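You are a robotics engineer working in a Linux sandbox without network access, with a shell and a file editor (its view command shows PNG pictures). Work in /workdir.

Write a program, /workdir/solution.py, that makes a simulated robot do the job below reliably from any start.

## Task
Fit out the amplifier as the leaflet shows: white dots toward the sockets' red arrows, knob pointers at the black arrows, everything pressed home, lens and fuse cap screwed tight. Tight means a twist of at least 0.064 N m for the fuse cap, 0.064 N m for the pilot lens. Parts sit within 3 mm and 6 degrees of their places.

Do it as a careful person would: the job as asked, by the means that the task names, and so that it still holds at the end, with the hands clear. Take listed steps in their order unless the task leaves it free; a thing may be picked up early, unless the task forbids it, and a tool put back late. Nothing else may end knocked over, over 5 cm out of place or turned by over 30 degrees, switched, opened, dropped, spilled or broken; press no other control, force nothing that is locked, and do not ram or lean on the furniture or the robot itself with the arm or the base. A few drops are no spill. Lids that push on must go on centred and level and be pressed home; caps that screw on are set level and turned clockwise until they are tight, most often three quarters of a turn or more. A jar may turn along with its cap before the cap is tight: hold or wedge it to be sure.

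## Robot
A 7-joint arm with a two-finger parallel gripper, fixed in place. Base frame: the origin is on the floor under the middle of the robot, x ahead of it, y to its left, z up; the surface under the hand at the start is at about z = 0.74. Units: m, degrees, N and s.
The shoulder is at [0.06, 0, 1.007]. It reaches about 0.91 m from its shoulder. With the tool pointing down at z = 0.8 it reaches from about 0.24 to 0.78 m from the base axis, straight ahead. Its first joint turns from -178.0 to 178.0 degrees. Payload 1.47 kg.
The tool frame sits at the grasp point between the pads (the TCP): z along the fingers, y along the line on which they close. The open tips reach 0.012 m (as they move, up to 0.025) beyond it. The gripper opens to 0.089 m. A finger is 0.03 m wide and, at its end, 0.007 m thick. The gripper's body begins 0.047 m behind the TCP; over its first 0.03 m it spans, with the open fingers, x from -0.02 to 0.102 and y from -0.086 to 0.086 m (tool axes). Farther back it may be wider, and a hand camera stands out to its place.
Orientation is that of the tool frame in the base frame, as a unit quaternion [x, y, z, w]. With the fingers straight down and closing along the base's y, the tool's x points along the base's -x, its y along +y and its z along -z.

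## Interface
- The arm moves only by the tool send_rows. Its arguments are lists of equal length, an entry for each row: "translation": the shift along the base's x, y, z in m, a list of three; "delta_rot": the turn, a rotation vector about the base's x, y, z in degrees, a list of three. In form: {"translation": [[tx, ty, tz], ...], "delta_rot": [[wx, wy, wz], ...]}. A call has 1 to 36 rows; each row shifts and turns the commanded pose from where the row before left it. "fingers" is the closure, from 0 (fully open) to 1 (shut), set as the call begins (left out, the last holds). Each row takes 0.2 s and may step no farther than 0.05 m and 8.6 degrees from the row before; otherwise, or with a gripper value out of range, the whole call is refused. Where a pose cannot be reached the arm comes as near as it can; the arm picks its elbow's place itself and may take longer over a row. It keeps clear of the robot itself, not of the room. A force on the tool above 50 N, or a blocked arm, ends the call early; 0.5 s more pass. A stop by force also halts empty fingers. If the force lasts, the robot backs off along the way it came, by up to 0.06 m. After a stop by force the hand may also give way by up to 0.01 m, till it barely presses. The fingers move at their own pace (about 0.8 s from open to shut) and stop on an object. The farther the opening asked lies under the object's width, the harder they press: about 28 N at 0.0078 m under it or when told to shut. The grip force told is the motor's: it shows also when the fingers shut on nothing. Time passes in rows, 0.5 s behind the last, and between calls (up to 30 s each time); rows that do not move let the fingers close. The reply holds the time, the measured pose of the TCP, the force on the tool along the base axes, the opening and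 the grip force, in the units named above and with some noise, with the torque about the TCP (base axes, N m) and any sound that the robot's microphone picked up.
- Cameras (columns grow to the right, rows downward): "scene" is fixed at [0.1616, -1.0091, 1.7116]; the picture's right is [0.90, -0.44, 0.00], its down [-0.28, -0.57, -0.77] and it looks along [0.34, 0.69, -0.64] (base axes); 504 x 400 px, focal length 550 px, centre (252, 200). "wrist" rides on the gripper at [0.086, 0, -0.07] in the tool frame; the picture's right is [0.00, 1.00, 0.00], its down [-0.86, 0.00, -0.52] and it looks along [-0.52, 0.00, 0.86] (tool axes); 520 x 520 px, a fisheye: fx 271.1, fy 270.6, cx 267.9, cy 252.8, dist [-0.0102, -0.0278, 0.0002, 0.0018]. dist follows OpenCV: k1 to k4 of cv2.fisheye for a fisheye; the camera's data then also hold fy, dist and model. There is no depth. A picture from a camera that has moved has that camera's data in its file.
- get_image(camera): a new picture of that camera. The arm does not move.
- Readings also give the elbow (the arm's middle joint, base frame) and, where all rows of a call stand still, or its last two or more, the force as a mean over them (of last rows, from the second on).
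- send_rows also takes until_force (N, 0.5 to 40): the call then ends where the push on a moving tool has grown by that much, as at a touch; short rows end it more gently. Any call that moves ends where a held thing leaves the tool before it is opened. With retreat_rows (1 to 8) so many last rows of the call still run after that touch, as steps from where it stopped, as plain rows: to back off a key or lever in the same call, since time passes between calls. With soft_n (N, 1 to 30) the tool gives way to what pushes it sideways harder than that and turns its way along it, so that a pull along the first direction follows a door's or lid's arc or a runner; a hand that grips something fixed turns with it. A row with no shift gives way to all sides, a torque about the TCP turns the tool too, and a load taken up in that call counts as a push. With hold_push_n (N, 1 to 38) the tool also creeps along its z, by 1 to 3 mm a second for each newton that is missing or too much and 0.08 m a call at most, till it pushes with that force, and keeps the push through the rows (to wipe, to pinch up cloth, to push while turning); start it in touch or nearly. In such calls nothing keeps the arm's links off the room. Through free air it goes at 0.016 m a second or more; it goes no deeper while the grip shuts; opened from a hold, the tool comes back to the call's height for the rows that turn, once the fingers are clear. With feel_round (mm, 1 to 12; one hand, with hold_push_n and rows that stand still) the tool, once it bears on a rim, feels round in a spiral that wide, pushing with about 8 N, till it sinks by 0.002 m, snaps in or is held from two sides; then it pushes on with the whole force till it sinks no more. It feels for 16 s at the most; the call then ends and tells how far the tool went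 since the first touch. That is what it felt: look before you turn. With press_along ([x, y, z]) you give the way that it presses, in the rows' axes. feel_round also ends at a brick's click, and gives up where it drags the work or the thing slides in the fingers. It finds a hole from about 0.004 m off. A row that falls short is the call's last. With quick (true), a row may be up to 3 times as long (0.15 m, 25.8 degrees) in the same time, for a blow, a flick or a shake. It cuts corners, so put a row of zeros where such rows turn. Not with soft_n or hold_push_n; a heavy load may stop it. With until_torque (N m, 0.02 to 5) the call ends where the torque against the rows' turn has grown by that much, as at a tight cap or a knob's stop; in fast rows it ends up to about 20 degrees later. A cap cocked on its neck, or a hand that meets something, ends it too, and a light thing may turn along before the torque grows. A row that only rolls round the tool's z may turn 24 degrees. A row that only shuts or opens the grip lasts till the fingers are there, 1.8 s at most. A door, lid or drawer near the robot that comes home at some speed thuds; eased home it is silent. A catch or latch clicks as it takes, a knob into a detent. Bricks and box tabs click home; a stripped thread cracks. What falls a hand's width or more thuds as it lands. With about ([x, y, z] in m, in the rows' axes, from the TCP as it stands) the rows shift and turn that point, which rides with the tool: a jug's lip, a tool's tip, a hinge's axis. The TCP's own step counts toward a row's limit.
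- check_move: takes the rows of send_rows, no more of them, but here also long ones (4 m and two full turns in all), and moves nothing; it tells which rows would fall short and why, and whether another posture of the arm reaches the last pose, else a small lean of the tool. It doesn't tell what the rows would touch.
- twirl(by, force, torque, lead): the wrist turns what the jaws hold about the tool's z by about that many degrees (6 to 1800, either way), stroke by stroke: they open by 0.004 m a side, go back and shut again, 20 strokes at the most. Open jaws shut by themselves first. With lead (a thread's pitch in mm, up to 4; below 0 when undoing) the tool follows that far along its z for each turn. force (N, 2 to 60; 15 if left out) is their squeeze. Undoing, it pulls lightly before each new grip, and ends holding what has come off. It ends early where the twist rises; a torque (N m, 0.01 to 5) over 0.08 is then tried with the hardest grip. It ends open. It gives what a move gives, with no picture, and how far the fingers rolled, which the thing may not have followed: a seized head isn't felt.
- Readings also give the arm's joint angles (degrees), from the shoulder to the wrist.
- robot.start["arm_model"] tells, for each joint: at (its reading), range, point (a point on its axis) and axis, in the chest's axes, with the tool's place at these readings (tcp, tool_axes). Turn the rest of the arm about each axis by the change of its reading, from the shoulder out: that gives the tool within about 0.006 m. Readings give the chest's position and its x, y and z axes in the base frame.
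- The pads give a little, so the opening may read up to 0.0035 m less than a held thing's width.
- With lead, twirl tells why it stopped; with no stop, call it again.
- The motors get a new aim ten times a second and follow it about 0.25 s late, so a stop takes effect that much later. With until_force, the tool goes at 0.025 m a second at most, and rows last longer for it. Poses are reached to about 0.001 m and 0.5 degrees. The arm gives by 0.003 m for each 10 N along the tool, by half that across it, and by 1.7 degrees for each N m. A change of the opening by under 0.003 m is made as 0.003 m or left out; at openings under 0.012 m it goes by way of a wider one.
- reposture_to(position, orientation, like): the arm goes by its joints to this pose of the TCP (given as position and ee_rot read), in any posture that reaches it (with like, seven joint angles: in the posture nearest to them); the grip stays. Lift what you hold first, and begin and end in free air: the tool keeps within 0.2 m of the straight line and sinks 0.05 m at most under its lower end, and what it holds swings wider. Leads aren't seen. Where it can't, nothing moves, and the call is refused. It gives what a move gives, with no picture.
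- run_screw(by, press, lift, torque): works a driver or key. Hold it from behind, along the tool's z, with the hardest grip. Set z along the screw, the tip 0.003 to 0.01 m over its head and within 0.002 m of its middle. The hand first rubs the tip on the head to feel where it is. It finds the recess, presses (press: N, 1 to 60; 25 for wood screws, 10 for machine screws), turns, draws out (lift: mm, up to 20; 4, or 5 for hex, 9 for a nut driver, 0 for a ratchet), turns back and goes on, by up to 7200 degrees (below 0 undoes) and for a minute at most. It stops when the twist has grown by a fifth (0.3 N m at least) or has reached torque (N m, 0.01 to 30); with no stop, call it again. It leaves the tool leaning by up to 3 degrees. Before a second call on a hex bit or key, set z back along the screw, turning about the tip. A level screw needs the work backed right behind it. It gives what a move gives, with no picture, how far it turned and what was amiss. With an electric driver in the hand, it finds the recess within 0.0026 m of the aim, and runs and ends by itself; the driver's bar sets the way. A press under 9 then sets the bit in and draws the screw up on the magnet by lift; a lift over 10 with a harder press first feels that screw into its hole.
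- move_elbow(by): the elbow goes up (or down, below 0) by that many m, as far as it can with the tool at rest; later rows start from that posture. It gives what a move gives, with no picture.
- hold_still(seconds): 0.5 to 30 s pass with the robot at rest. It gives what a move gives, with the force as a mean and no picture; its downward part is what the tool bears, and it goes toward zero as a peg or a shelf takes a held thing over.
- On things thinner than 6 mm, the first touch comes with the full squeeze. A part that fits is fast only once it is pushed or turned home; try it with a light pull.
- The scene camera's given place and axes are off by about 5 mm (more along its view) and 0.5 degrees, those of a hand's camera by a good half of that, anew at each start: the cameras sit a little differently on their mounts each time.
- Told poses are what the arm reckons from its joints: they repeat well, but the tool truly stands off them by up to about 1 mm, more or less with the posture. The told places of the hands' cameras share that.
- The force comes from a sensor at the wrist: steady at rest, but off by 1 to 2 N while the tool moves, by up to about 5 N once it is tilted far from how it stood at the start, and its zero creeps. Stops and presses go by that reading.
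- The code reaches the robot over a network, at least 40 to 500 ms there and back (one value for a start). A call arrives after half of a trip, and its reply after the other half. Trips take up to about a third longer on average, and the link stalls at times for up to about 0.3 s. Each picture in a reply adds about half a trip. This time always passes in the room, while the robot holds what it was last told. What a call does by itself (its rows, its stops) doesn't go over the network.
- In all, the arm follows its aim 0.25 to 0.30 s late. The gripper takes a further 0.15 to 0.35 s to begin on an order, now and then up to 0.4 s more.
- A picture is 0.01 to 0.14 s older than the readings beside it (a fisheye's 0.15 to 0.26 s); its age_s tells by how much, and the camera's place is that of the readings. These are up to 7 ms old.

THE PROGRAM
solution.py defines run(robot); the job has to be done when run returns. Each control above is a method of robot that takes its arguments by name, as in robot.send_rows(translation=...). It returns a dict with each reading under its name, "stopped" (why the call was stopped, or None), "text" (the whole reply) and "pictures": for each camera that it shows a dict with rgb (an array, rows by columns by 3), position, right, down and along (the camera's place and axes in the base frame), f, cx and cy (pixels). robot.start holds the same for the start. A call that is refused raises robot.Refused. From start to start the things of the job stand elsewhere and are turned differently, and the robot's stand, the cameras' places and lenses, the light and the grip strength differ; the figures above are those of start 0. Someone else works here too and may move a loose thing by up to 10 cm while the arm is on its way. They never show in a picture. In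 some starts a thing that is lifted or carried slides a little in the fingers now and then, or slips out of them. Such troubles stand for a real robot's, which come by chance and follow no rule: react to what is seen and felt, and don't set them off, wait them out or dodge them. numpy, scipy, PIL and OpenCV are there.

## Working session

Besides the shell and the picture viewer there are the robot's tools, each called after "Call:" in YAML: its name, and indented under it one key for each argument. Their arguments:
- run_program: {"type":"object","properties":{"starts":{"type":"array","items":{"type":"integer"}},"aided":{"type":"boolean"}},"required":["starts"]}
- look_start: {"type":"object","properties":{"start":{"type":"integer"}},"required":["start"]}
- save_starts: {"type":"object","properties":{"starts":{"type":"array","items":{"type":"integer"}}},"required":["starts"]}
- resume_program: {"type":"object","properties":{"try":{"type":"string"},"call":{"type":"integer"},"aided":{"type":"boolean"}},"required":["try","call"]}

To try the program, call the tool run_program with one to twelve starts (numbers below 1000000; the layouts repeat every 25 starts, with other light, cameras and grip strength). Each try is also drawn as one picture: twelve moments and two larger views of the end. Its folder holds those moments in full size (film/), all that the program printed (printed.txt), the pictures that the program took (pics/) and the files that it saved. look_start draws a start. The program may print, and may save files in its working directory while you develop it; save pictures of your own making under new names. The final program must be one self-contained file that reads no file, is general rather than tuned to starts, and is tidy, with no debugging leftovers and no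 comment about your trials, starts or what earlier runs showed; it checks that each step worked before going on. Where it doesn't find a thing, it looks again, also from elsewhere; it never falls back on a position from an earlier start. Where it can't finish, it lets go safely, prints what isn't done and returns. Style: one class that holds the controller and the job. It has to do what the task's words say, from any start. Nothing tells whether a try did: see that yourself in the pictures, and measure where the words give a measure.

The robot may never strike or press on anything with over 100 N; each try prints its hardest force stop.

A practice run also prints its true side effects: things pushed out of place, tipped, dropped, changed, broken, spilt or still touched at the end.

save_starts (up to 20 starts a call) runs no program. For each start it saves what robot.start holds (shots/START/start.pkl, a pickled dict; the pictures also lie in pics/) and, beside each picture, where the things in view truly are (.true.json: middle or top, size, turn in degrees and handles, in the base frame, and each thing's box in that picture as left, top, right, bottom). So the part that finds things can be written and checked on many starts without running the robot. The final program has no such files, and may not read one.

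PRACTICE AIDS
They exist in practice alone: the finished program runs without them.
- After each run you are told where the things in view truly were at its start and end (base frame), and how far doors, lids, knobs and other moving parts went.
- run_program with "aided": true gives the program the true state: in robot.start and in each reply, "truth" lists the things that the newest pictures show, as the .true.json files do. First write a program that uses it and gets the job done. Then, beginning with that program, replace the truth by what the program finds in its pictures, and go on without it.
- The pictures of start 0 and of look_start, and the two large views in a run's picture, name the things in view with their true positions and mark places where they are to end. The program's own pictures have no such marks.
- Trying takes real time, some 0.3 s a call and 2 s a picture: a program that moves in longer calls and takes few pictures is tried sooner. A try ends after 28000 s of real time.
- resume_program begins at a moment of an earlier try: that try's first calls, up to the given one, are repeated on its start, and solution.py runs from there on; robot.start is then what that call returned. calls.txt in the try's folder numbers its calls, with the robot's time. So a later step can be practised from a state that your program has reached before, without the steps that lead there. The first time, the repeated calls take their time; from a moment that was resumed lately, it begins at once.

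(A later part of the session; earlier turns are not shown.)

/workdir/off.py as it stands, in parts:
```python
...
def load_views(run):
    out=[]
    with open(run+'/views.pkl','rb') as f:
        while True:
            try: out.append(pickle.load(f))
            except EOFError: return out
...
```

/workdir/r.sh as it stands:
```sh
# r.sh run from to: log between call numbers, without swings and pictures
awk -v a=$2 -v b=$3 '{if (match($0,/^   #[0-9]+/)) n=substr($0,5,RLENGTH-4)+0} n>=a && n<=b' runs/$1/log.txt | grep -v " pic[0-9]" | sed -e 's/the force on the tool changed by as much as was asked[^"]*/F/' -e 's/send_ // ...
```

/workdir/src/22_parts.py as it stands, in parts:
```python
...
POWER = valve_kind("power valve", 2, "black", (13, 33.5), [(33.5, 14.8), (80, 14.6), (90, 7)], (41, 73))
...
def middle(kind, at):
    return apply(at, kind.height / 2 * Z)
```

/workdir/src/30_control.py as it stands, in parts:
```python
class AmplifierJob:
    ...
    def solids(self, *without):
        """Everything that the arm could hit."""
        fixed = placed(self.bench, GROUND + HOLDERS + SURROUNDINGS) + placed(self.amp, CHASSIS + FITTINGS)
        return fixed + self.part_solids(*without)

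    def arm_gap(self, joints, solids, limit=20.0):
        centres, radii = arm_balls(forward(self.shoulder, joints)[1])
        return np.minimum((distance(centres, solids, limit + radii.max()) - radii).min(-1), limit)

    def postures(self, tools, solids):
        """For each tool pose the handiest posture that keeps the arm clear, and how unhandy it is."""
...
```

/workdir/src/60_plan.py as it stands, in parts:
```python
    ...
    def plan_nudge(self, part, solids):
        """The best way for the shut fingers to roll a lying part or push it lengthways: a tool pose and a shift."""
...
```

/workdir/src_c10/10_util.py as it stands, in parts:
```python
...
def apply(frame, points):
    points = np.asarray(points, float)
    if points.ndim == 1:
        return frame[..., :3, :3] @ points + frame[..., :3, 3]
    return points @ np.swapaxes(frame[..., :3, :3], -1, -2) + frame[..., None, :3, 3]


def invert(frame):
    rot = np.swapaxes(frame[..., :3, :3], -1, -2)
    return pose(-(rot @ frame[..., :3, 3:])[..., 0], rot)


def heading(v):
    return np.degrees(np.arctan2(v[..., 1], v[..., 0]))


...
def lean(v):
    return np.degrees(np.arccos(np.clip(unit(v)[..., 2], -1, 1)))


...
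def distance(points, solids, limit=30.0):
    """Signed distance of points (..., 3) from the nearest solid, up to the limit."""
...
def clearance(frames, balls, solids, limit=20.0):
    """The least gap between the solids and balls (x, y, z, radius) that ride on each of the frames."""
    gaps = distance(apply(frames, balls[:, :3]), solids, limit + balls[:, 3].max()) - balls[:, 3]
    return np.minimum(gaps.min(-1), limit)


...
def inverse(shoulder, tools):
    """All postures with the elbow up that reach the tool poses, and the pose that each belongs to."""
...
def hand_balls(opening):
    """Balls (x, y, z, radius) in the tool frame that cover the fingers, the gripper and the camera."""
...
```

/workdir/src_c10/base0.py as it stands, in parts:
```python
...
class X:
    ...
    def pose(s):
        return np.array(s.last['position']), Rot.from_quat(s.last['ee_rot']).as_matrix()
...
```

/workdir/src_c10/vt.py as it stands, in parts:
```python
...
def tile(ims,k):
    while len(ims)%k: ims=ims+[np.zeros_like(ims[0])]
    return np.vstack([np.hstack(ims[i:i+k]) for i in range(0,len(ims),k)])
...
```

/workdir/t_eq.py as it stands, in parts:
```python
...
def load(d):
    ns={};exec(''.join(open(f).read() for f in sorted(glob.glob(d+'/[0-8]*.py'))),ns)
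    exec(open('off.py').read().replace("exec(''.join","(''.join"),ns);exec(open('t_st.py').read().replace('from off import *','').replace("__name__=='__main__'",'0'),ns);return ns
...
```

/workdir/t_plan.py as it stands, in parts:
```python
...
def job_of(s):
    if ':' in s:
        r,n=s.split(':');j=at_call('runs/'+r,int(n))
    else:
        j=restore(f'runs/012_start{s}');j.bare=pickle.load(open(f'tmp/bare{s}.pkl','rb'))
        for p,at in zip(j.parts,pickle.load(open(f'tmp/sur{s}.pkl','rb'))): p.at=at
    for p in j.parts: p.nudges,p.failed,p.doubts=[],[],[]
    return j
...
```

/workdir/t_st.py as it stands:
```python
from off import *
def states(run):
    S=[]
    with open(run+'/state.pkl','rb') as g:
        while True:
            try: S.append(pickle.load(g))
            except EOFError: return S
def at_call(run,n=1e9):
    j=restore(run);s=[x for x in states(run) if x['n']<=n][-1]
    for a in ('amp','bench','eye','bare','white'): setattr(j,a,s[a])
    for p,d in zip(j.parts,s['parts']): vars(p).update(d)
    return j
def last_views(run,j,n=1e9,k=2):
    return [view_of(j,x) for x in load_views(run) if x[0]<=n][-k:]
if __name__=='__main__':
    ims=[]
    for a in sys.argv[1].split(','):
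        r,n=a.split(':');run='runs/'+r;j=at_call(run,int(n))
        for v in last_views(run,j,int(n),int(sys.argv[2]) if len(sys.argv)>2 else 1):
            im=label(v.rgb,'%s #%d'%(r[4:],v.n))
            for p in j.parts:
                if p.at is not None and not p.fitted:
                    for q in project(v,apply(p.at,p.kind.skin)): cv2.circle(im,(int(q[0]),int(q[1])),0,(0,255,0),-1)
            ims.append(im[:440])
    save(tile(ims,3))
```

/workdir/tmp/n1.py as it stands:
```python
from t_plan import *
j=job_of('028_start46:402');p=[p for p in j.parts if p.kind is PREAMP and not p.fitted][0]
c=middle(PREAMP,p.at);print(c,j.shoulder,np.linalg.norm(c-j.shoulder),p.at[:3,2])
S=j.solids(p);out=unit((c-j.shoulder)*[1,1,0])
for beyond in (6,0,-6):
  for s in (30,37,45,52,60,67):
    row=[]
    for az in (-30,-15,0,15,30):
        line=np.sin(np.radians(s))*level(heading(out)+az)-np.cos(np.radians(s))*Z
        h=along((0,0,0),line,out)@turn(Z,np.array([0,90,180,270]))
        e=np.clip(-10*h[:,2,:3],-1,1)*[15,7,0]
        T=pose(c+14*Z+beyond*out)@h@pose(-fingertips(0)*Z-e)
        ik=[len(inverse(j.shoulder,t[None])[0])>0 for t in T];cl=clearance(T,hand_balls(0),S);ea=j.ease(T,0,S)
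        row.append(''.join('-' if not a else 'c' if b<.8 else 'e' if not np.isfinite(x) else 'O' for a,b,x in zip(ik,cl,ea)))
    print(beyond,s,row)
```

```bash
cd /workdir; for s in 46 121; do echo == $s; grep -E "^[<>!MTP]" runs/035_start$s/log.txt | grep -v "dot_in\|check_chassis\|recover\|confirm" | awk '/put_in preamp valve \[ -8.   62/{f=1} f' | head -75 | cut -c1-150; done
```

```text
== 46
> put_in preamp valve [ -8.   62.  805.5] 13 7 call 358
< locate . K[287.6 302.9 755.2] tilt 94 head -82.2 q0.79 TRUE d[-1.3  0.9 -0.5] tilt 92 yaw -174.0 ft [0.732, 0.778] 
< plan_hop pream hop(inf/0.0 final) lean 94>0 end K[135. 225. 784.] pitch 0  
< plan_escape pream hop(inf/0.0 rest) lean 124>63 end K[-195.  -45.  755.] pitch 30  cpu3
> make_room preamp valve call 365
> nudge preamp valve call 365
< plan_nudge [283.4 303.4 795.9] [-27.9  -2.9   0. ]
MOVED preamp valve [269.2 302.8 754.7] tilt 93 yaw -172.0 call 375
< locate . K[270.  303.  754.9] tilt 92 head -83.7 q0.77 TRUE d[-0.8 -0.3 -0.2] tilt 93 yaw -172.0 ft [0.735, 0.775] 
< plan_hop pream hop(inf/0.0 final) lean 92>0 end K[135. 225. 784.] pitch 0  
< plan_escape pream hop(5.7/0.0 rest) lean 30>3 end K[-165.  435.  755.] pitch 89  cpu2
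> take pream hop(5.7/0.0 rest) call 378
< lower  above 0.0 
MOVED preamp valve [-164.9  437.3  754.7] tilt 93 yaw 91.0 call 397
< locate . K[-163.5  436.2  754.6] tilt 91 head -2.6 q0.74 TRUE d[-1.4  1.2  0.1] tilt 93 yaw 91.0 ft [0.735, 0.775] 
< plan_hop pream hop(5.6/0.0 final) lean 16>75 end K[ 60. 225. 784.] pitch 75  
> take pream hop(5.6/0.0 rest) call 400
< lower  above 2.2 
< seat  above 2.2 
MOVED preamp valve [ 60.3 226.6 783.7] tilt 0 yaw 44.0 call 423
< locate . K[ 60.1 225.  784. ] tilt 0 head 0.0 q0.74 TRUE d[ 0.2  1.6 -0.3] tilt 0 yaw 44.0 ft [0.749, 0.819] cpu4
< find_dot True K[ 60.1 225.  784. ] tilt 0 head -47.2 q0.74 TRUE d[ 0.2  1.6 -0.3] tilt 0 yaw 44.0 ft [0.749, 0.819] 
< plan_fit pream hop(0.6/0.4 final) lean 0>0 end K[ -8.  62. 840.] pitch 0  
> take pream hop(0.6/0.4 final) call 437
< lower  above 0.4 
< seat  above 0.4 
> align preamp valve [ -8.6  62.  866.7] call 452
MOVED preamp valve [ -8.5  62.5 841.7] tilt 0 yaw -88.0 call 457
POINTER 1.727378481433675 TRUE d[-0.5  0.5 36.2] tilt 0 yaw -88.0 ft [0.807, 0.876]
< press -0.20 {'snap'} 
> put_in power valve [ -8.  -46.  805.5] 13 7 call 472
< locate . K[-225.8 -185.8  755.1] tilt 91 head -110.1 q0.63 TRUE d[ 0.6 -0.8 -0.4] tilt 91 yaw 158.0 ft [0.739, 0.772] 
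< plan_hop power hop(4.2/0.0 final) lean 61>30 end K[135. 225. 794.] pitch 30  
> take power hop(4.2/0.0 rest) call 479
< lower  above -0.4 
< seat  above -0.4 
MOVED power valve [134.6 225.6 793.7] tilt 0 yaw -179.0 call 501
< locate . K[135.4 224.9 794. ] tilt 0 head 0.0 q0.65 TRUE d[-0.8  0.6 -0.3] tilt 0 yaw -179.0 ft [0.749, 0.839] cpu2
< find_dot True K[135.4 224.9 794. ] tilt 0 head 90.9 q0.65 TRUE d[-0.8  0.6 -0.3] tilt 0 yaw -179.0 ft [0.749, 0.839] 
< plan_fit power hop(0.4/0.2 final) lean 0>0 end K[ -8. -46. 850.] pitch 0  
> take power hop(0.4/0.2 final) call 517
< lower  above 0.6 
< seat  above 0.6 
> align power valve [ -7.9 -46.  868.6] call 532
MOVED power valve [ -8.3 -46.5 851.7] tilt 0 yaw -90.0 call 537
POINTER 0.2684418656995149 TRUE d[-0.3 -0.5 46.2] tilt 0 yaw -90.0 ft [0.807, 0.896]
< press -0.30 {'snap'} 
> put_in power valve [  -8.  -100.   805.5] 13 7 call 553
< locate . K[ 127.3 -168.1  762.7] tilt 91 head -155.6 q0.79 TRUE d[-0.   0.4 -0.1] tilt 91 yaw 110.0 ft [0.744, 0.782] 
< plan_hop power hop(inf/0.0 final) lean 90>0 end K[ -10. -225.  794.] pitch 0  
< plan_escape power hop(inf/0.0 rest) lean 135>46 end K[-195. -135.  755.] pitch 45  cpu4
> make_room power valve call 563
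> nudge power valve call 563
< plan_nudge None None
! make_room no way to take the power valve
! put_in no way to take the power valve
> put_in power valve [  -8.  -100.   805.5] 13 7 call 570
< locate . K[ 127.8 -167.3  762.6] tilt 90 head -156.0 q0.80 TRUE d[-0.4 -0.2  0.1] tilt 91 yaw 110.0 ft [0.744, 0.782] 
< plan_hop power hop(inf/0.0 final) lean 90>0 end K[ -10. -225.  794.] pitch 0  
< plan_escape power hop(inf/0.0 rest) lean 135>46 end K[-195. -135.  755.] pitch 45  cpu4
> make_room power valve call 580
> nudge power valve call 580
< plan_nudge None None
! make_room no way to take the power valve
! put_in no way to take the power valve
> put_in power valve [  -8.  -100.   805.5] 13 7 call 587
< locate . K[ 128.2 -167.5  762.6] tilt 91 head -156.2 q0.79 TRUE d[-0.7  0.   0.1] tilt 91 yaw 110.0 ft [0.744, 0.782] 
< plan_hop power hop(inf/0.0 final) lean 90>0 end K[ -10. -225.  794.] pitch 0  
< plan_escape power hop(inf/0.0 rest) lean 135>46 end K[-195. -135.  755.] pitch 45  cpu4
> make_room power valve call 597
> nudge power valve call 597
< plan_nudge None None
! make_room no way to take the power valve
! put_in no way to take the power valve
> put_in power valve [  -8.  -100.   805.5] 13 7 call 604
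== 121
> put_in preamp valve [ -8.   62.  805.5] 13 7 call 337
< locate . K[289.1 301.1 754.9] tilt 93 head -83.5 q0.81 TRUE d[-0.2 -0.9  0.8] tilt 92 yaw -174.0 ft [0.732, 0.778] 
< plan_hop pream hop(inf/0.0 final) lean 93>0 end K[135. 225. 784.] pitch 0  
< plan_escape pream hop(inf/0.0 rest) lean 123>63 end K[-195.  -45.  755.] pitch 30  cpu3
> make_room preamp valve call 344
> nudge preamp valve call 344
< plan_nudge [284.9 301.4 795.8] [-27.9  -2.8   0. ]
MOVED preamp valve [292.9 302.2 755.8] tilt 93 yaw -176.0 call 354
< locate . K[293.1 303.5 754.6] tilt 91 head -83.3 q0.79 TRUE d[-0.2 -1.3  1.1] tilt 93 yaw -176.0 ft [0.734, 0.777] 
< plan_hop pream hop(inf/0.0 final) lean 91>0 end K[135. 225. 784.] pitch 0  
< plan_escape pream hop(inf/0.0 rest) lean 121>63 end K[-195.  -45.  755.] pitch 30  cpu3
> make_room preamp valve call 357
> nudge preamp valve call 357
< plan_nudge None None
! make_room no way to take the preamp valve
! put_in no way to take the preamp valve
> put_in preamp valve [ -8.   62.  805.5] 13 7 call 364
< locate . K[292.7 303.6 754.9] tilt 93 head -82.5 q0.79 TRUE d[-0.2 -1.4  0.8] tilt 93 yaw -176.0 ft [0.734, 0.777] 
< plan_hop pream hop(inf/0.0 final) lean 92>0 end K[135. 225. 784.] pitch 0  
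< plan_escape pream hop(inf/0.0 rest) lean 122>63 end K[-195.  -45.  755.] pitch 30  cpu3
> make_room preamp valve call 371
> nudge preamp valve call 371
< plan_nudge None None
! make_room no way to take the preamp valve
! put_in no way to take the preamp valve
> put_in preamp valve [ -8.   62.  805.5] 13 7 call 378
< locate . K[292.3 303.  754.7] tilt 92 head -80.2 q0.80 TRUE d[ 0.5 -0.7  1.1] tilt 93 yaw -176.0 ft [0.734, 0.777] 
< plan_hop pream hop(inf/0.0 final) lean 91>0 end K[135. 225. 784.] pitch 0  
< plan_escape pream hop(inf/0.0 rest) lean 121>63 end K[-195.  -45.  755.] pitch 30  cpu3
> make_room preamp valve call 385
> nudge preamp valve call 385
< plan_nudge [269.2 312.8 793.5] [27.2  6.8 -0. ]
MOVED preamp valve [306.8 305.2 755.8] tilt 92 yaw 16.0 call 396
< locate . K[305.7 306.7 755.2] tilt 93 head -74.3 q0.80 TRUE d[ 1.1 -1.5  0.6] tilt 92 yaw 16.0 ft [0.732, 0.778] 
< plan_hop pream hop(inf/0.0 final) lean 92>0 end K[135. 225. 784.] pitch 0  
< plan_escape pream hop(inf/0.0 rest) lean 122>63 end K[-195.  -45.  755.] pitch 30  cpu3
> make_room preamp valve call 399
> nudge preamp valve call 399
< plan_nudge [294.  318.9 793.8] [-27.2  -6.5   0. ]
< locate . K[295.  306.4 754.6] tilt 90 head -0.7 q0.75 TRUE d[-0.2 -3.1  1.2] tilt 93 yaw 179.0 ft [0.735, 0.775] 
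< plan_hop pream hop(inf/0.0 final) lean 90>0 end K[135. 225. 784.] pitch 0  
< plan_escape pream hop(inf/0.0 rest) lean 120>63 end K[-195.  -45.  755.] pitch 30  cpu3
> make_room preamp valve call 412
> nudge preamp valve call 412
< plan_nudge None None
! make_room no way to take the preamp valve
! put_in no way to take the preamp valve
> put_in preamp valve [ -8.   62.  805.5] 13 7 call 419
< locate . K[294.6 304.8 755.2] tilt 93 head -80.3 q0.77 TRUE d[ 0.2 -1.9  0.6] tilt 93 yaw 179.0 ft [0.735, 0.775] 
< plan_hop pream hop(inf/0.0 final) lean 92>0 end K[135. 225. 784.] pitch 0  
< plan_escape pream hop(inf/0.0 rest) lean 122>63 end K[-195.  -45.  755.] pitch 30  cpu3
> make_room preamp valve call 426
> nudge preamp valve call 426
< plan_nudge None None
! make_room no way to take the preamp valve
! put_in no way to take the preamp valve
> put_in preamp valve [ -8.   62.  805.5] 13 7 call 433
< locate . K[294.3 305.1 755.1] tilt 92 head -80.4 q0.78 TRUE d[ 0.3 -2.   0.7] tilt 93 yaw 179.0 ft [0.735, 0.775] 
< plan_hop pream hop(inf/0.0 final) lean 92>0 end K[135. 225. 784.] pitch 0  
< plan_escape pream hop(inf/0.0 rest) lean 122>63 end K[-195.  -45.  755.] pitch 30  cpu3
> make_room preamp valve call 440
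> nudge preamp valve call 440
< plan_nudge None None
! make_room no way to take the preamp valve
! put_in no way to take the preamp valve
> put_in preamp valve [ -8.   62.  805.5] 13 7 call 447
< locate . K[294.1 304.7 755. ] tilt 92 head -79.6 q0.77 TRUE d[ 0.5 -1.7  0.8] tilt 93 yaw 179.0 ft [0.735, 0.775] 
< plan_hop pream hop(inf/0.0 final) lean 91>0 end K[135. 225. 784.] pitch 0  
< plan_escape pream hop(inf/0.0 rest) lean 121>63 end K[-195.  -45.  755.] pitch 30  cpu3
> make_room preamp valve call 454
> nudge preamp valve call 454
< plan_nudge None None
! make_room no way to take the preamp valve
! put_in no way to take the preamp valve
> put_in preamp valve [ -8.   62.  805.5] 13 7 call 461
```

```bash
cd /workdir && grep -E "^[<>!MTP]" runs/035_start121/log.txt | grep -v "dot_in\|check_chassis\|recover\|confirm\|plan_hop.*inf\|plan_escape.*inf\|make_room\|> nudge" | awk '/call 461/{f=1} f' | head -62 | cut -c1-140; sh r.sh 035_start121 344 354 pic 170; python t_st.py 035_start46:563,035_start121:344,035_start121:357 2
```

```text
> put_in preamp valve [ -8.   62.  805.5] 13 7 call 461
< locate . K[294.4 305.1 754.6] tilt 90 head -106.1 q0.78 TRUE d[ 0.2 -1.9  1.1] tilt 93 yaw 179.0 ft [0.735, 0.775] 
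< plan_nudge None None
! put_in no way to take the preamp valve
> put_in preamp valve [ -8.   62.  805.5] 13 7 call 475
< locate . K[294.9 304.5 754.7] tilt 92 head -81.4 q0.77 TRUE d[-0.3 -1.6  1.1] tilt 93 yaw 179.0 ft [0.735, 0.775] 
< plan_nudge None None
! put_in no way to take the preamp valve
> put_in preamp valve [ -8.   62.  805.5] 13 7 call 489
< locate . K[294.4 305.  754.9] tilt 90 head -83.5 q0.77 TRUE d[ 0.3 -1.9  0.8] tilt 93 yaw 179.0 ft [0.735, 0.775] 
< plan_nudge None None
! put_in no way to take the preamp valve
> put_in preamp valve [ -8.   62.  805.5] 13 7 call 503
< locate . K[294.4 304.8 755.2] tilt 93 head -79.4 q0.77 TRUE d[ 0.4 -1.9  0.6] tilt 93 yaw 179.0 ft [0.735, 0.775] 
< plan_nudge [288.  263.8 767.1] [-5.2 25.5 -0. ]
MOVED preamp valve [289.9 331.9 755.8] tilt 93 yaw -176.0 call 522
< locate . K[289.4 332.9 754.8] tilt 93 head -79.2 q0.80 TRUE d[ 0.6 -1.   1. ] tilt 93 yaw -176.0 ft [0.735, 0.775] 
< plan_nudge [280.5 361.  792.5] [-26.9  -7.9   0. ]
MOVED preamp valve [272.9 326.  755.8] tilt 93 yaw -165.0 call 535
< locate . K[272.7 327.7 754.5] tilt 93 head -82.9 q0.76 TRUE d[ 0.2 -1.7  1.2] tilt 93 yaw -165.0 ft [0.735, 0.775] 
< plan_escape pream hop(6.3/0.0 rest) lean 29>3 end K[-165.  435.  755.] pitch 89  cpu3
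> take pream hop(6.3/0.0 rest) call 538
< lower  above 0.6 
< locate . K[-164.3  434.   755.1] tilt 94 head -0.7 q0.79 TRUE d[0.8 0.4 0.6] tilt 92 yaw 89.0 ft [0.732, 0.778] 
< plan_hop pream hop(5.5/0.0 final) lean 49>45 end K[ 60. 300. 784.] pitch 45  
> take pream hop(5.5/0.0 rest) call 559
< lower  above 1.3 
< seat  above 1.3 
< locate . K[ 60.  299.6 784. ] tilt 0 head 0.0 q0.74 TRUE d[ 0.7 -1.4  0.8] tilt 0 yaw 36.0 ft [0.749, 0.819] cpu2
< find_dot True K[ 60.  299.6 784. ] tilt 0 head -52.2 q0.74 TRUE d[ 0.7 -1.4  0.8] tilt 0 yaw 36.0 ft [0.749, 0.819] cpu2
< plan_fit pream hop(0.6/0.3 final) lean 0>0 end K[ -8.  62. 840.] pitch 0  
> take pream hop(0.6/0.3 final) call 602
< lower  above 10.5 
< seat  above 3.7 
> align preamp valve [ -8.7  62.  869.2] call 621
MOVED preamp valve [ -7.6  60.5 842.8] tilt 0 yaw -88.0 call 626
POINTER 2.5935404159169195 TRUE d[ 0.4 -1.5 37.3] tilt 0 yaw -88.0 ft [0.807, 0.876]
< press -0.30 {'snap'} 
> put_in power valve [ -8.  -46.  805.5] 13 7 call 642
< locate . K[-226.4 -185.4  755. ] tilt 91 head -108.2 q0.65 TRUE d[ 0.8 -2.   0.8] tilt 91 yaw 158.0 ft [0.739, 0.772] 
< plan_hop power hop(4.2/0.0 final) lean 60>30 end K[ 60. 300. 794.] pitch 30  
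> take power hop(4.2/0.0 rest) call 648
< lower  above 1.3 
< seat  above 1.3 
MOVED power valve [ 61.4 297.5 794.8] tilt 0 yaw -149.0 call 670
< locate . K[ 59.7 299.9 794. ] tilt 0 head 0.0 q0.67 TRUE d[ 1.7 -2.4  0.8] tilt 0 yaw -149.0 ft [0.749, 0.839] cpu2
< find_dot True K[ 59.7 299.9 794. ] tilt 0 head 122.3 q0.67 TRUE d[ 1.7 -2.4  0.8] tilt 0 yaw -149.0 ft [0.749, 0.839] cpu2
< plan_fit power hop(0.3/0.2 final) lean 0>0 end K[ -8. -46. 850.] pitch 0  
> take power hop(0.3/0.2 final) call 690
< lower  above 12.0 
< seat  above 2.4 
> align power valve [ -9.3 -46.2 870.4] call 711
MOVED power valve [ -8.  -47.3 852.8] tilt 0 yaw -90.0 call 716
POINTER 0.45949747897157067 TRUE d[-0.  -1.3 47.3] tilt 0 yaw -90.0 ft [0.807, 0.896]
< press -0.10 {'snap'} 
> put_in power valve [  -8.  -100.   805.5] 13 7 call 733
< locate . K[ 128.3 -168.5  762.5] tilt 90 head -155.8 q0.73 TRUE d[-1.2 -1.5  1.2] tilt 91 yaw 110.0 ft [0.744, 0.782] 
< plan_nudge None None
! put_in no way to take the power valve
> put_in power valve [  -8.  -100.   805.5] 13 7 call 749
< locate . K[ 127.8 -167.   762.5] tilt 91 head -155.4 q0.75 TRUE d[-0.3 -2.5  1.3] tilt 91 yaw 110.0 ft [0.744, 0.782] 
< plan_nudge None None
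< locate . K[289.1 301.1 754.9] tilt 93 head -83.5 q0.81 TRUE d[-0.2 -0.9 0.8] tilt 92 yaw -174.0 ft [0.732, 0.778] 
< plan_hop pream hop(inf/0.0 final) lean 93>0 end K[135. 225. 784.] pitch 0 
< plan_escape pream hop(inf/0.0 rest) lean 123>63 end K[-195. -45. 755.] pitch 30 cpu3
> make_room preamp valve call 344
> nudge preamp valve call 344
< plan_nudge [284.9 301.4 795.8] [-27.9 -2.8 0. ]
 #345 t687 swing K[285. 302. 841.] q[ 13 74 0 37 -40 37 -65] dq1 
 #346 t688 K[285.1 301.7 840.8] F[1. 0.5 0.9] w0.0/22 g 
 #347 t691 K[285. 301.5 803.7] F[1.2 0.5 1.1] w0.0/22 u4 
 #348 t695 K[285. 301.5 793. ] F[1.5 0.2 1.2] w0.0/22 u2.5 
 #349 t701 K[257.1 298.6 793.1] F[ 0.9 -0.5 4.4] w0.0/22 {'hold_push_n': 4, 'press_along': [0, 0, -1]} 
 #350 t703 K[257. 298.7 797.3] F[1. 0.5 1.1] w0.0/22 
 #351 t704 K[257. 299. 837.4] F[1.7 0.8 0.8] w0.0/22 
 #352 t706 swing K[225. 289. 835.] q[ 10 62 0 50 -11 47 -16] dq1 
MOVED preamp valve [292.9 302.2 755.8] tilt 93 yaw -176.0 call 354
```

View /workdir/tmp/a.png

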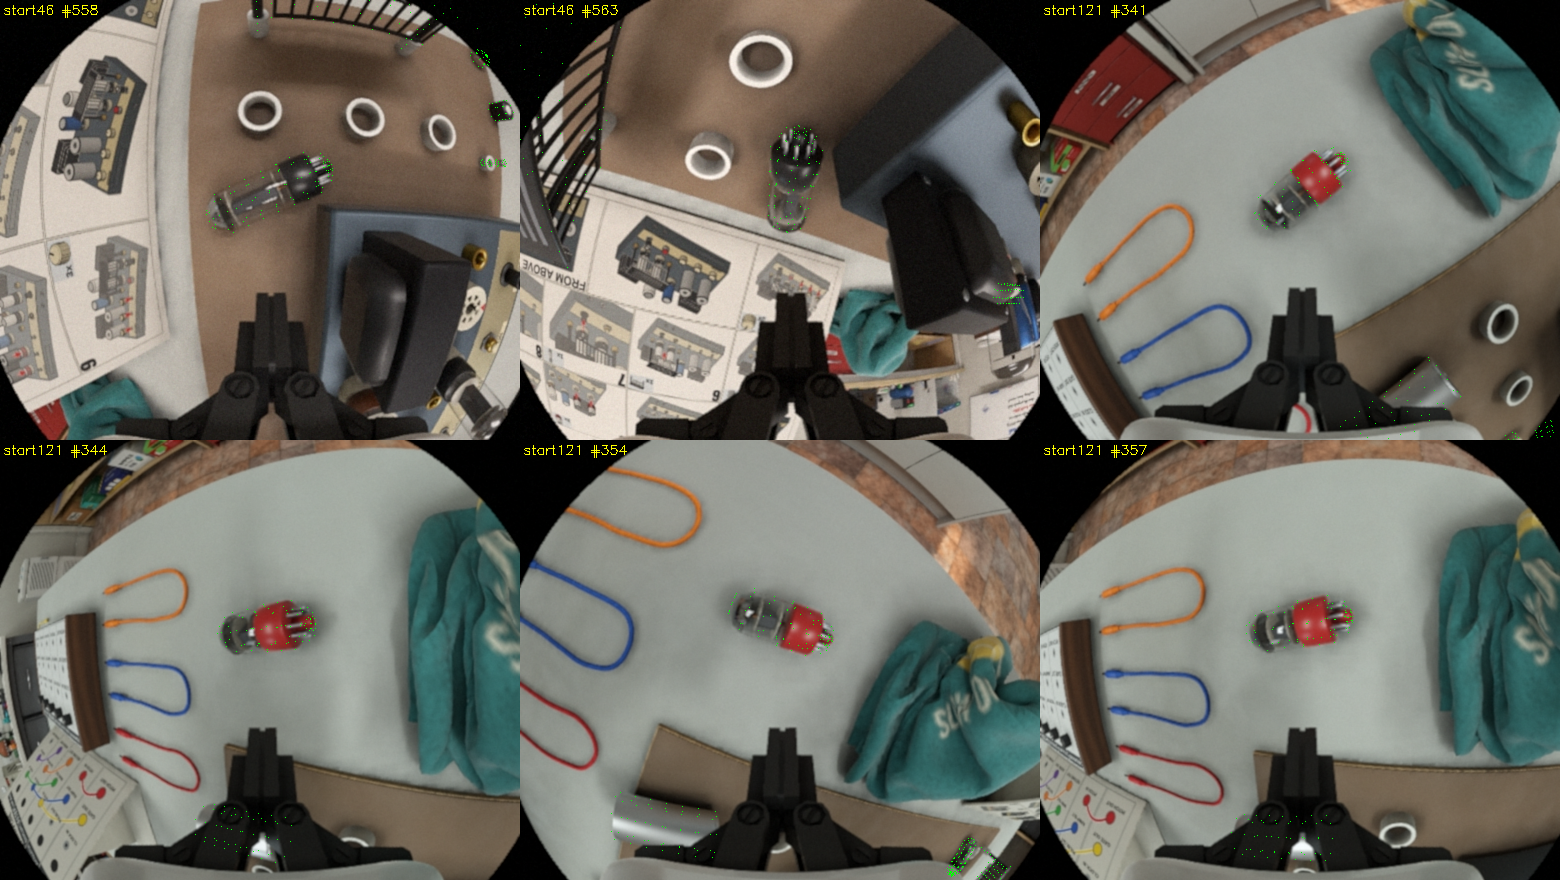

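```bash
cd /workdir && cat > tmp/n2.py <<'EOF'
from t_plan import *
j=job_of(sys.argv[1]);kind=eval(sys.argv[2]);p=[p for p in j.parts if p.kind is kind and not p.fitted][0]
S=j.solids(p);c=middle(kind,p.at);print(c,np.linalg.norm(c-j.shoulder))
def who(fr,balls):
    g=[clearance(fr[None],balls,[s])[0] for s in S];i=int(np.argmin(g));b=(distance(apply(fr,balls[:,:3]),[S[i]],60)-balls[:,3]).argmin()
    return '%.1f K%s ball%s'%(g[i],apply(invert(j.amp),S[i][0][:3,3]).round().astype(int),balls[b].round().astype(int))
for g in [kind.usual]+kind.spares:
    T=((p.at@g.rolls)[:,None]@g.holds).reshape(-1,4,4);F=np.tile(g.forfeits,len(g.rolls));sl=lean(-T[:,:3,2]);T,F=T[sl<78],F[sl<78]
    q,w=inverse(j.shoulder,T);ik=np.isin(np.arange(len(T)),w);cost=j.postures(T,S)[1]
    balls=hand_balls(g.opening);m=balls+np.outer(3.0*(balls[:,2]<-30),(0,0,0,1))
    g0=clearance(T,balls,S);gs=np.array([clearance(pose(u*Z)@T@pose(-b*Z),m,S) for b,u in ((0,0),(12,0),(28,0),(50,0),(0,18),(0,45))])
    print(len(T),'ik',ik.sum(),'arm ok',np.isfinite(cost).sum(),'hand ok',(gs.min(0)>.8).sum(),'both',(np.isfinite(cost)&(gs.min(0)>.8)).sum())
    for name,sel in (('ik',ik),('arm',np.isfinite(cost))):
      for i in np.flatnonzero(sel)[np.argsort(-gs.min(0)[sel])[:3]]:
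        print('  ',name,'lean %d head %d forf %.1f'%(lean(-T[i,:3,2]),heading(T[i,:3,2]),F[i]),gs[:,i],who(T[i],m),q[w==i].round().astype(int)[0],'armgap',j.arm_gap(q[w==i],S))
    ok=gs.min(0)>.8
    if ok.any():
        print('   hand-ok leans/heads',sorted(set((int(lean(-t[:3,2])/5)*5,int(heading(t[:3,2])/10)*10) for t in T[ok]))[:60])
EOF
PYTHONPATH=.:$PYTHONPATH python tmp/n2.py 035_start46:563 POWER; python - <<'EOF'
import pickle
s=pickle.load(open('/workdir/runs/035_start46/start.pkl','rb'))
print([j['range'] for j in s['arm_model']['joints']] if 'joints' in s['arm_model'] else s['arm_model'])
EOF
```

```text
[ 743.  -338.4  763.1] 800.4326584534809
1726 ik 558 arm ok 213 hand ok 22 both 0
   ik lean 47 head -86 forf 0.3 [-10.2  -5.6  -0.5   0.   -5.9   6.4] -10.2 K[ 40   0 724] ball[ 12 -22  21   4] [-14  74   0  44 -54  60  -5] armgap [-40.5]
   ik lean 15 head -68 forf 0.1 [-10.4 -10.2  -7.9  -9.   -6.3  -4.6] -10.4 K[  63 -111  833] ball[  0 -28 -97  33] [-23  73   0  37 -12  60 -43] armgap [8.3]
   ik lean 15 head -68 forf 0.1 [-10.4 -10.2  -7.9  -9.   -6.3  -4.6] -10.4 K[  63 -111  833] ball[  0  28 -97  33] [-23  73   0  37 -12  60 137] armgap [8.3]
   arm lean 15 head -68 forf 0.1 [-10.4 -10.2  -7.9  -9.   -6.3  -4.6] -10.4 K[  63 -111  833] ball[  0  28 -97  33] [-23  73   0  37 -12  60 137] armgap [8.3]
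   arm lean 15 head -68 forf 0.1 [-10.4 -10.2  -7.9  -9.   -6.3  -4.6] -10.4 K[  63 -111  833] ball[  0 -28 -97  33] [-23  73   0  37 -12  60 -43] armgap [8.3]
   arm lean 15 head -68 forf 0.0 [-10.9 -10.   -7.9  -5.2  -5.7  -4.1] -10.9 K[  63 -111  833] ball[  0 -28 -97  33] [-23  72   0  38 -12  60 -43] armgap [12.5]
   hand-ok leans/heads [(0, -150), (15, -150), (15, 110), (20, 70), (20, 160), (30, -150)]
14394 ik 4767 arm ok 1617 hand ok 474 both 0
   ik lean 22 head -66 forf 1.4 [-0.5 -0.3  9.7 13.6  5.4 20. ] -0.5 K[  63 -111  833] ball[-46  -8 -88  14] [-20  73   0  37 -20  55 -36] armgap [-8.]
   ik lean 15 head -2 forf 1.1 [-1.2 -0.6  1.5  0.8  5.7 12.5] -1.2 K[  63 -111  833] ball[  0  28 -97  33] [-26  77   0  30   7  59 125] armgap [20.]
   ik lean 15 head -2 forf 1.1 [-1.2 -0.6  1.5  0.8  5.7 12.5] -1.2 K[  63 -111  833] ball[  0 -28 -97  33] [-26  77   0  30   7  59 -55] armgap [20.]
   arm lean 15 head -2 forf 1.1 [-1.2 -0.6  1.5  0.8  5.7 12.5] -1.2 K[  63 -111  833] ball[  0 -28 -97  33] [-26  77   0  30   7  59 -55] armgap [20.]
   arm lean 15 head -2 forf 1.1 [-1.2 -0.6  1.5  0.8  5.7 12.5] -1.2 K[  63 -111  833] ball[  0  28 -97  33] [-26  77   0  30   7  59 125] armgap [20.]
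   arm lean 15 head -2 forf 1.1 [-1.5  0.2  1.7  2.   6.8 12.5] -1.5 K[  63 -111  833] ball[  0  28 -97  33] [-26  76   0  32   8  58 125] armgap [20.]
   hand-ok leans/heads [(0, -150), (5, -70), (5, 120), (10, 20), (15, -170), (15, -150), (15, -130), (15, -60), (15, 50), (15, 110), (20, -110), (20, 70), (20, 110), (20, 160), (25, -100), (25, 80), (25, 150), (30, -160), (30, -150), (30, -140), (45, -150)]
{'at': [68.78, -33.77, -31.3, 122.05, -16.8, 87.79, -137.36], 'range': [[-175.0, 175.0], [-116.0, 118.0], [-175.0, 175.0], [-3.0, 181.0], [-175.0, 175.0], [-95.0, 178.0], [-175.0, 175.0]], 'point': [[0.06, 0.0, 0.0], [0.06, 0.0, 0.0], [0.0011, -0.1518, 0.2436], [0.04, -0.1269, 0.2685], [0.309, 0.0904, 0.3294], [0.309, 0.0904, 0.3294], [0.3649, 0.1418, 0.2324]], 'axis': [[0.0, 0.0, 1.0], [-0.9322, 0.3619, 0.0], [-0.2012, -0.5181, 0.8313], [-0.6402, 0.7118, 0.2887], [0.7351, 0.6768, -0.0386], [-0.6773, 0.7357, 0.0], [0.0, -0.0001, -1.0]], 'slides': [False, False, False, False, False, False, False], 'tcp': [0.3649, 0.1418, 0.0826], 'tool_axes': [[-1.0, 0.0, 0.0], [0.0, 1.0, -0.0001], [0.0, -0.0001, -1.0]]}
```

```bash
cd /workdir && ls exp; cat exp/res*.py 2>/dev/null | head -40; grep -E "^[<>!MTP]" runs/035_start11/log.txt | grep -B8 -A12 "^!" | cut -c1-150 | head -60; grep -n "above 50\|force" runs/035_start11/log.txt | grep -v until_force | head
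```

```text
full.py
fuse.py
h1.py
m1.py
m2.py
m3.py
m4.py
m5.py
m6.py
m7.py
n1.py
survey.py
swing.py
POINTER 2.480136074334922 TRUE d[ 0.3  1.6 46.3] tilt 0 yaw -89.0 ft [0.807, 0.896]
< press -0.30 {'snap'} 
< check_chassis  [564.4 -21.7   0.2] -0.10 
> put_in power valve [  -8.  -100.   805.5] 13 7 call 578
< locate . K[-194.2  375.8  754.5] tilt 91 head -0.2 q0.66 TRUE d[0.1 0.6 0.2] tilt 91 yaw -92.0 ft [0.732, 0.778] 
< plan_hop power hop(5.0/0.0 final) lean 60>30 end K[135. 225. 794.] pitch 30  cpu2
> take power hop(5.0/0.0 rest) call 586
< confirm True  
! travel a move was stopped: the held thing left the tool; the commanded pose is now the measured one
! lower a move was stopped: the held thing left the tool; the commanded pose is now the measured one
! seat a move was stopped: the held thing left the tool; the commanded pose is now the measured one
! put_in a move was stopped: the held thing left the tool; the commanded pose is now the measured one
> recover call 596
MOVED power valve [-149.1  432.4  754.8] tilt 91 yaw 88.0 call 601
< check_chassis  [564.5 -21.6   0.2] -0.13 
> put_in power valve [  -8.  -100.   805.5] 13 7 call 601
< locate . K[-149.7  430.9  754.9] tilt 91 head -2.3 q0.64 TRUE d[ 0.2  1.4 -0.2] tilt 91 yaw 88.0 ft [0.733, 0.778] cpu3
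< plan_hop power hop(5.3/0.0 final) lean 45>45 end K[ -10. -225.  794.] pitch 45  cpu2
> take power hop(5.3/0.0 rest) call 616
< confirm True  
< lower  above 0.3 
< seat  above 0.3 
< locate . K[  -9.9 -224.8  794. ] tilt 0 head 0.0 q0.65 TRUE d[ 1.8  0.4 -0.2] tilt 0 yaw -50.0 ft [0.749, 0.839] cpu2
< dot_in  None from 155 
468:   #416 t718 send_ K[  73.8 -174.3  876.1] F[ 1.1 -0.7  0.8] w3.1/0 {'fingers': 1.0} ['stops so far: 1, the hardest at 54 N', 'stopped in row 1: the force on the tool passed its limit at 54 N (the readings are from after the stop); the commanded pose is now the measu']
```

```bash
cd /workdir && sed -n 452,490p runs/035_start11/log.txt | cut -c1-200; cat exp/n1.py
```

```text
   #405 t695 send_ K[-171.6 -304.2  788.9] F[0.2 0.2 0.6] w60.5/0 {'fingers': 0.326} 
   #406 t696 send_ K[-166.  -315.2  837.3] F[0.6 0.4 0.2] w60.5/0  
   #407 t699 swing K[  15. -209.  857.] q[-28  21   0 112  21  40 -73] dq1 
   #409 pic59 wrist
MOVED valve guard [-193.2 -315.7  761.8] tilt 90 yaw 121.0 call 409
   #410 t701 swing K[  25. -214.  907.] q[-28  16   1 112  22  40 -74] dq0 
   #411 t703 swing K[  53. -209.  870.] q[-26  45   0  66  10  84 -30] dq0 
   #413 pic60 wrist
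< locate . K[  68.2 -175.8  762.4] tilt 91 head 0.1 q0.71 TRUE d[1.4 0.6 0.3] tilt 91 yaw 87.0 ft [0.743, 0.783] 
< plan_hop power hop(inf/0.0 final) lean 90>0 end K[ 135. -225.  794.] pitch 0  cpu2
< plan_escape power hop(inf/0.0 rest) lean 135>46 end K[-195.  375.  755.] pitch 45  cpu4
> make_room power valve call 413
> nudge power valve call 413
< plan_nudge [  67.8 -181.8  799.4] [ -0.5 -28.    0. ]
   #414 t715 swing K[  78. -188.  897.] q[-34  49   1  63  37  89 -43] dq1 
   #415 t716 swing K[  72. -186.  860.] q[-35  54   2  60  38  91 -42] dq3 
   #416 t718 send_ K[  73.8 -174.3  876.1] F[ 1.1 -0.7  0.8] w3.1/0 {'fingers': 1.0} ['stops so far: 1, the hardest at 54 N', 'stopped in row 1: the force on the tool passed its limit at 54 N (the rea
   #417 t719 send_ K[  73.1 -177.6  874.8] F[-0.5 -0.2  0.9] w28.5/0 {'until_force': 4} ['stops so far: 1, the hardest at 54 N', "stopped in row 3: the force on the tool changed by as much as was aske
   #418 t725 send_ K[  72.3 -204.6  835.7] F[0.  0.3 0.2] w28.5/0 {'hold_push_n': 4, 'press_along': [0, 0, -1]} ['stops so far: 1, the hardest at 54 N']
   #419 t726 send_ K[  72.4 -204.4  841.4] F[-0.1  0.4 -0.1] w28.5/0  ['stops so far: 1, the hardest at 54 N']
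   #420 t727 send_ K[  72.3 -204.2  881.7] F[ 0.1  0.7 -0.2] w28.5/0  ['stops so far: 1, the hardest at 54 N']
   #421 t729 swing K[  79. -209.  932.] q[-38  53   3  50  36  98 -40] dq0 ['stops so far: 1, the hardest at 54 N']
   #422 t732 swing K[  47. -236.  908.] q[ -31   26    0   94   20   57 -102] dq0 ['stops so far: 1, the hardest at 54 N']
   #423 t733 swing K[  38. -230.  856.] q[ -31   31    1   94   20   56 -102] dq1 ['stops so far: 1, the hardest at 54 N']
   #425 pic61 wrist
   #426 t736 swing K[  70. -211.  869.] q[-23  57  -1  45   3  96 -54] dq1 ['stops so far: 1, the hardest at 54 N']
   #428 pic62 wrist
< locate . K[  68.1 -176.2  763.1] tilt 91 head -6.5 q0.73 TRUE d[ 1.5  0.9 -0.3] tilt 91 yaw 87.0 ft [0.743, 0.783] cpu2
< plan_hop power hop(inf/0.0 final) lean 90>0 end K[ 135. -225.  794.] pitch 0  cpu3
< plan_escape power hop(inf/0.0 rest) lean 135>46 end K[-195.  375.  755.] pitch 45  cpu4
> make_room power valve call 428
> nudge power valve call 428
< plan_nudge None None
   #429 t748 swing K[  80. -214.  923.] q[-23  52   0  45   3  96 -54] dq0 ['stops so far: 1, the hardest at 54 N']
   #430 t750 swing K[ -46. -252.  902.] q[ -37   14    1  112   21   53 -110] dq1 ['stops so far: 1, the hardest at 54 N']
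   #431 t751 swing K[ -54. -246.  856.] q[ -37   19    0  112   21   53 -110] dq0 ['stops so far: 1, the hardest at 54 N']
   #433 pic63 wrist
   #434 t754 swing K[  -5. -220.  870.] q[-22  36  -1  81  -7  80 -82] dq1 ['stops so far: 1, the hardest at 54 N']
   #436 pic64 wrist

def run(robot):
    r, j = begin(robot)
    try:
        load_state(j, '/workdir/runs/023_start5/state.pkl', 265)
        for k in range(2):
            v = j.snap(); log('HELD', K(j, j.tool()[:3, 3]), j.width(), truth_of(j, CAPACITOR, j.tool()[:3, 3]))
            j.snap('scene')
            j.shift(60 * Z)
    except Exception:
        log(traceback.format_exc()[-700:])
```

```bash
cd /workdir && cat > tmp/n3.py <<'EOF'
from t_plan import *
j=job_of('035_start11:413');Ki=invert(j.amp)
for p in j.parts: print(p.kind.name,None if p.at is None else (apply(Ki,middle(p.kind,p.at)).round(),round(lean(p.at[:3,2]))),p.fitted)
p=[p for p in j.parts if p.kind is POWER and not p.fitted and abs(apply(Ki,middle(POWER,p.at))[1]+176)<5][0]
L=load_views('runs/035_start11');j.reading=[x for x in L if x[0]==413][0][2]
tool,sh=j.plan_nudge(p,j.solids(p));print((Ki@tool).round(2),lean(-tool[:3,2]))
S=j.solids()
def who(fr,balls):
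    g=[clearance(fr[None],balls,[s],60)[0] for s in S];i=int(np.argmin(g));b=(distance(apply(fr,balls[:,:3]),[S[i]],90)-balls[:,3]).argmin()
    return '%.1f K%s ball%s'%(g[i],apply(invert(j.amp),S[i][0][:3,3]).round().astype(int),balls[b].round().astype(int))
for up in (60,45,0): print(up,who(pose(up*Z)@tool,hand_balls(0)),who(pose(up*Z)@tool,hand_balls(60)))
print(j.postures(tool[None],S))
EOF
PYTHONPATH=.:$PYTHONPATH python tmp/n3.py; sed -n 414,417p runs/035_start11/calls.txt | cut -c1-400;  python t_st.py 035_start11:413,035_start11:428 2
```

```text
guard (array([-195., -315.,  762.]), 90) False
capacitor (array([ 62.,  32., 846.]), 0) True
preamp valve (array([ -8.,  62., 840.]), 0) True
preamp valve (array([ -8., 125., 841.]), 0) True
rectifier (array([ 62., -32., 855.]), 0) True
shield (array([ -5., 269., 767.]), 90) False
shield (array([129., 349., 767.]), 89) False
knob (array([-58., 325., 756.]), 0) False
knob (array([-123.,  134.,  748.]), 0) False
knob (array([-15., 211., 756.]), 0) False
power valve (array([ -27., -191.,  765.]), 94) False
power valve (array([  68., -176.,  762.]), 91) False
fuse cap (array([ -75., -260.,  760.]), 0) False
lens (array([ -93., -348.,  757.]), 0) False
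fuse (array([ -75., -210.,  765.]), 0) False
[[   1.     0.     0.1   67.8]
 [  -0.    -0.7    0.7 -181.8]
 [   0.1   -0.7   -0.7  799.4]
 [   0.     0.     0.     1. ]] 45.0000000000573
60 13.9 K[  63 -111  837] ball[-12  -4  21   4] -4.5 K[  63 -111  837] ball[-12 -34  18   4]
45 13.9 K[  63 -111  837] ball[-12  -4  21   4] -5.0 K[  63 -111  837] ball[-12 -34  18   4]
0 0.9 K[  0   0 776] ball[-12  -4  21   4] -5.0 K[  63 -111  837] ball[-12 -34  18   4]
(array([[-33.7,  57.4,  -0. ,  63.7,  38. ,  86.3, -46.1]]), array([0.2]))
414 715.1 s reposture_to
415 716.0 s reposture_to
416 717.5 s send_rows
417 718.6 s send_rows
```

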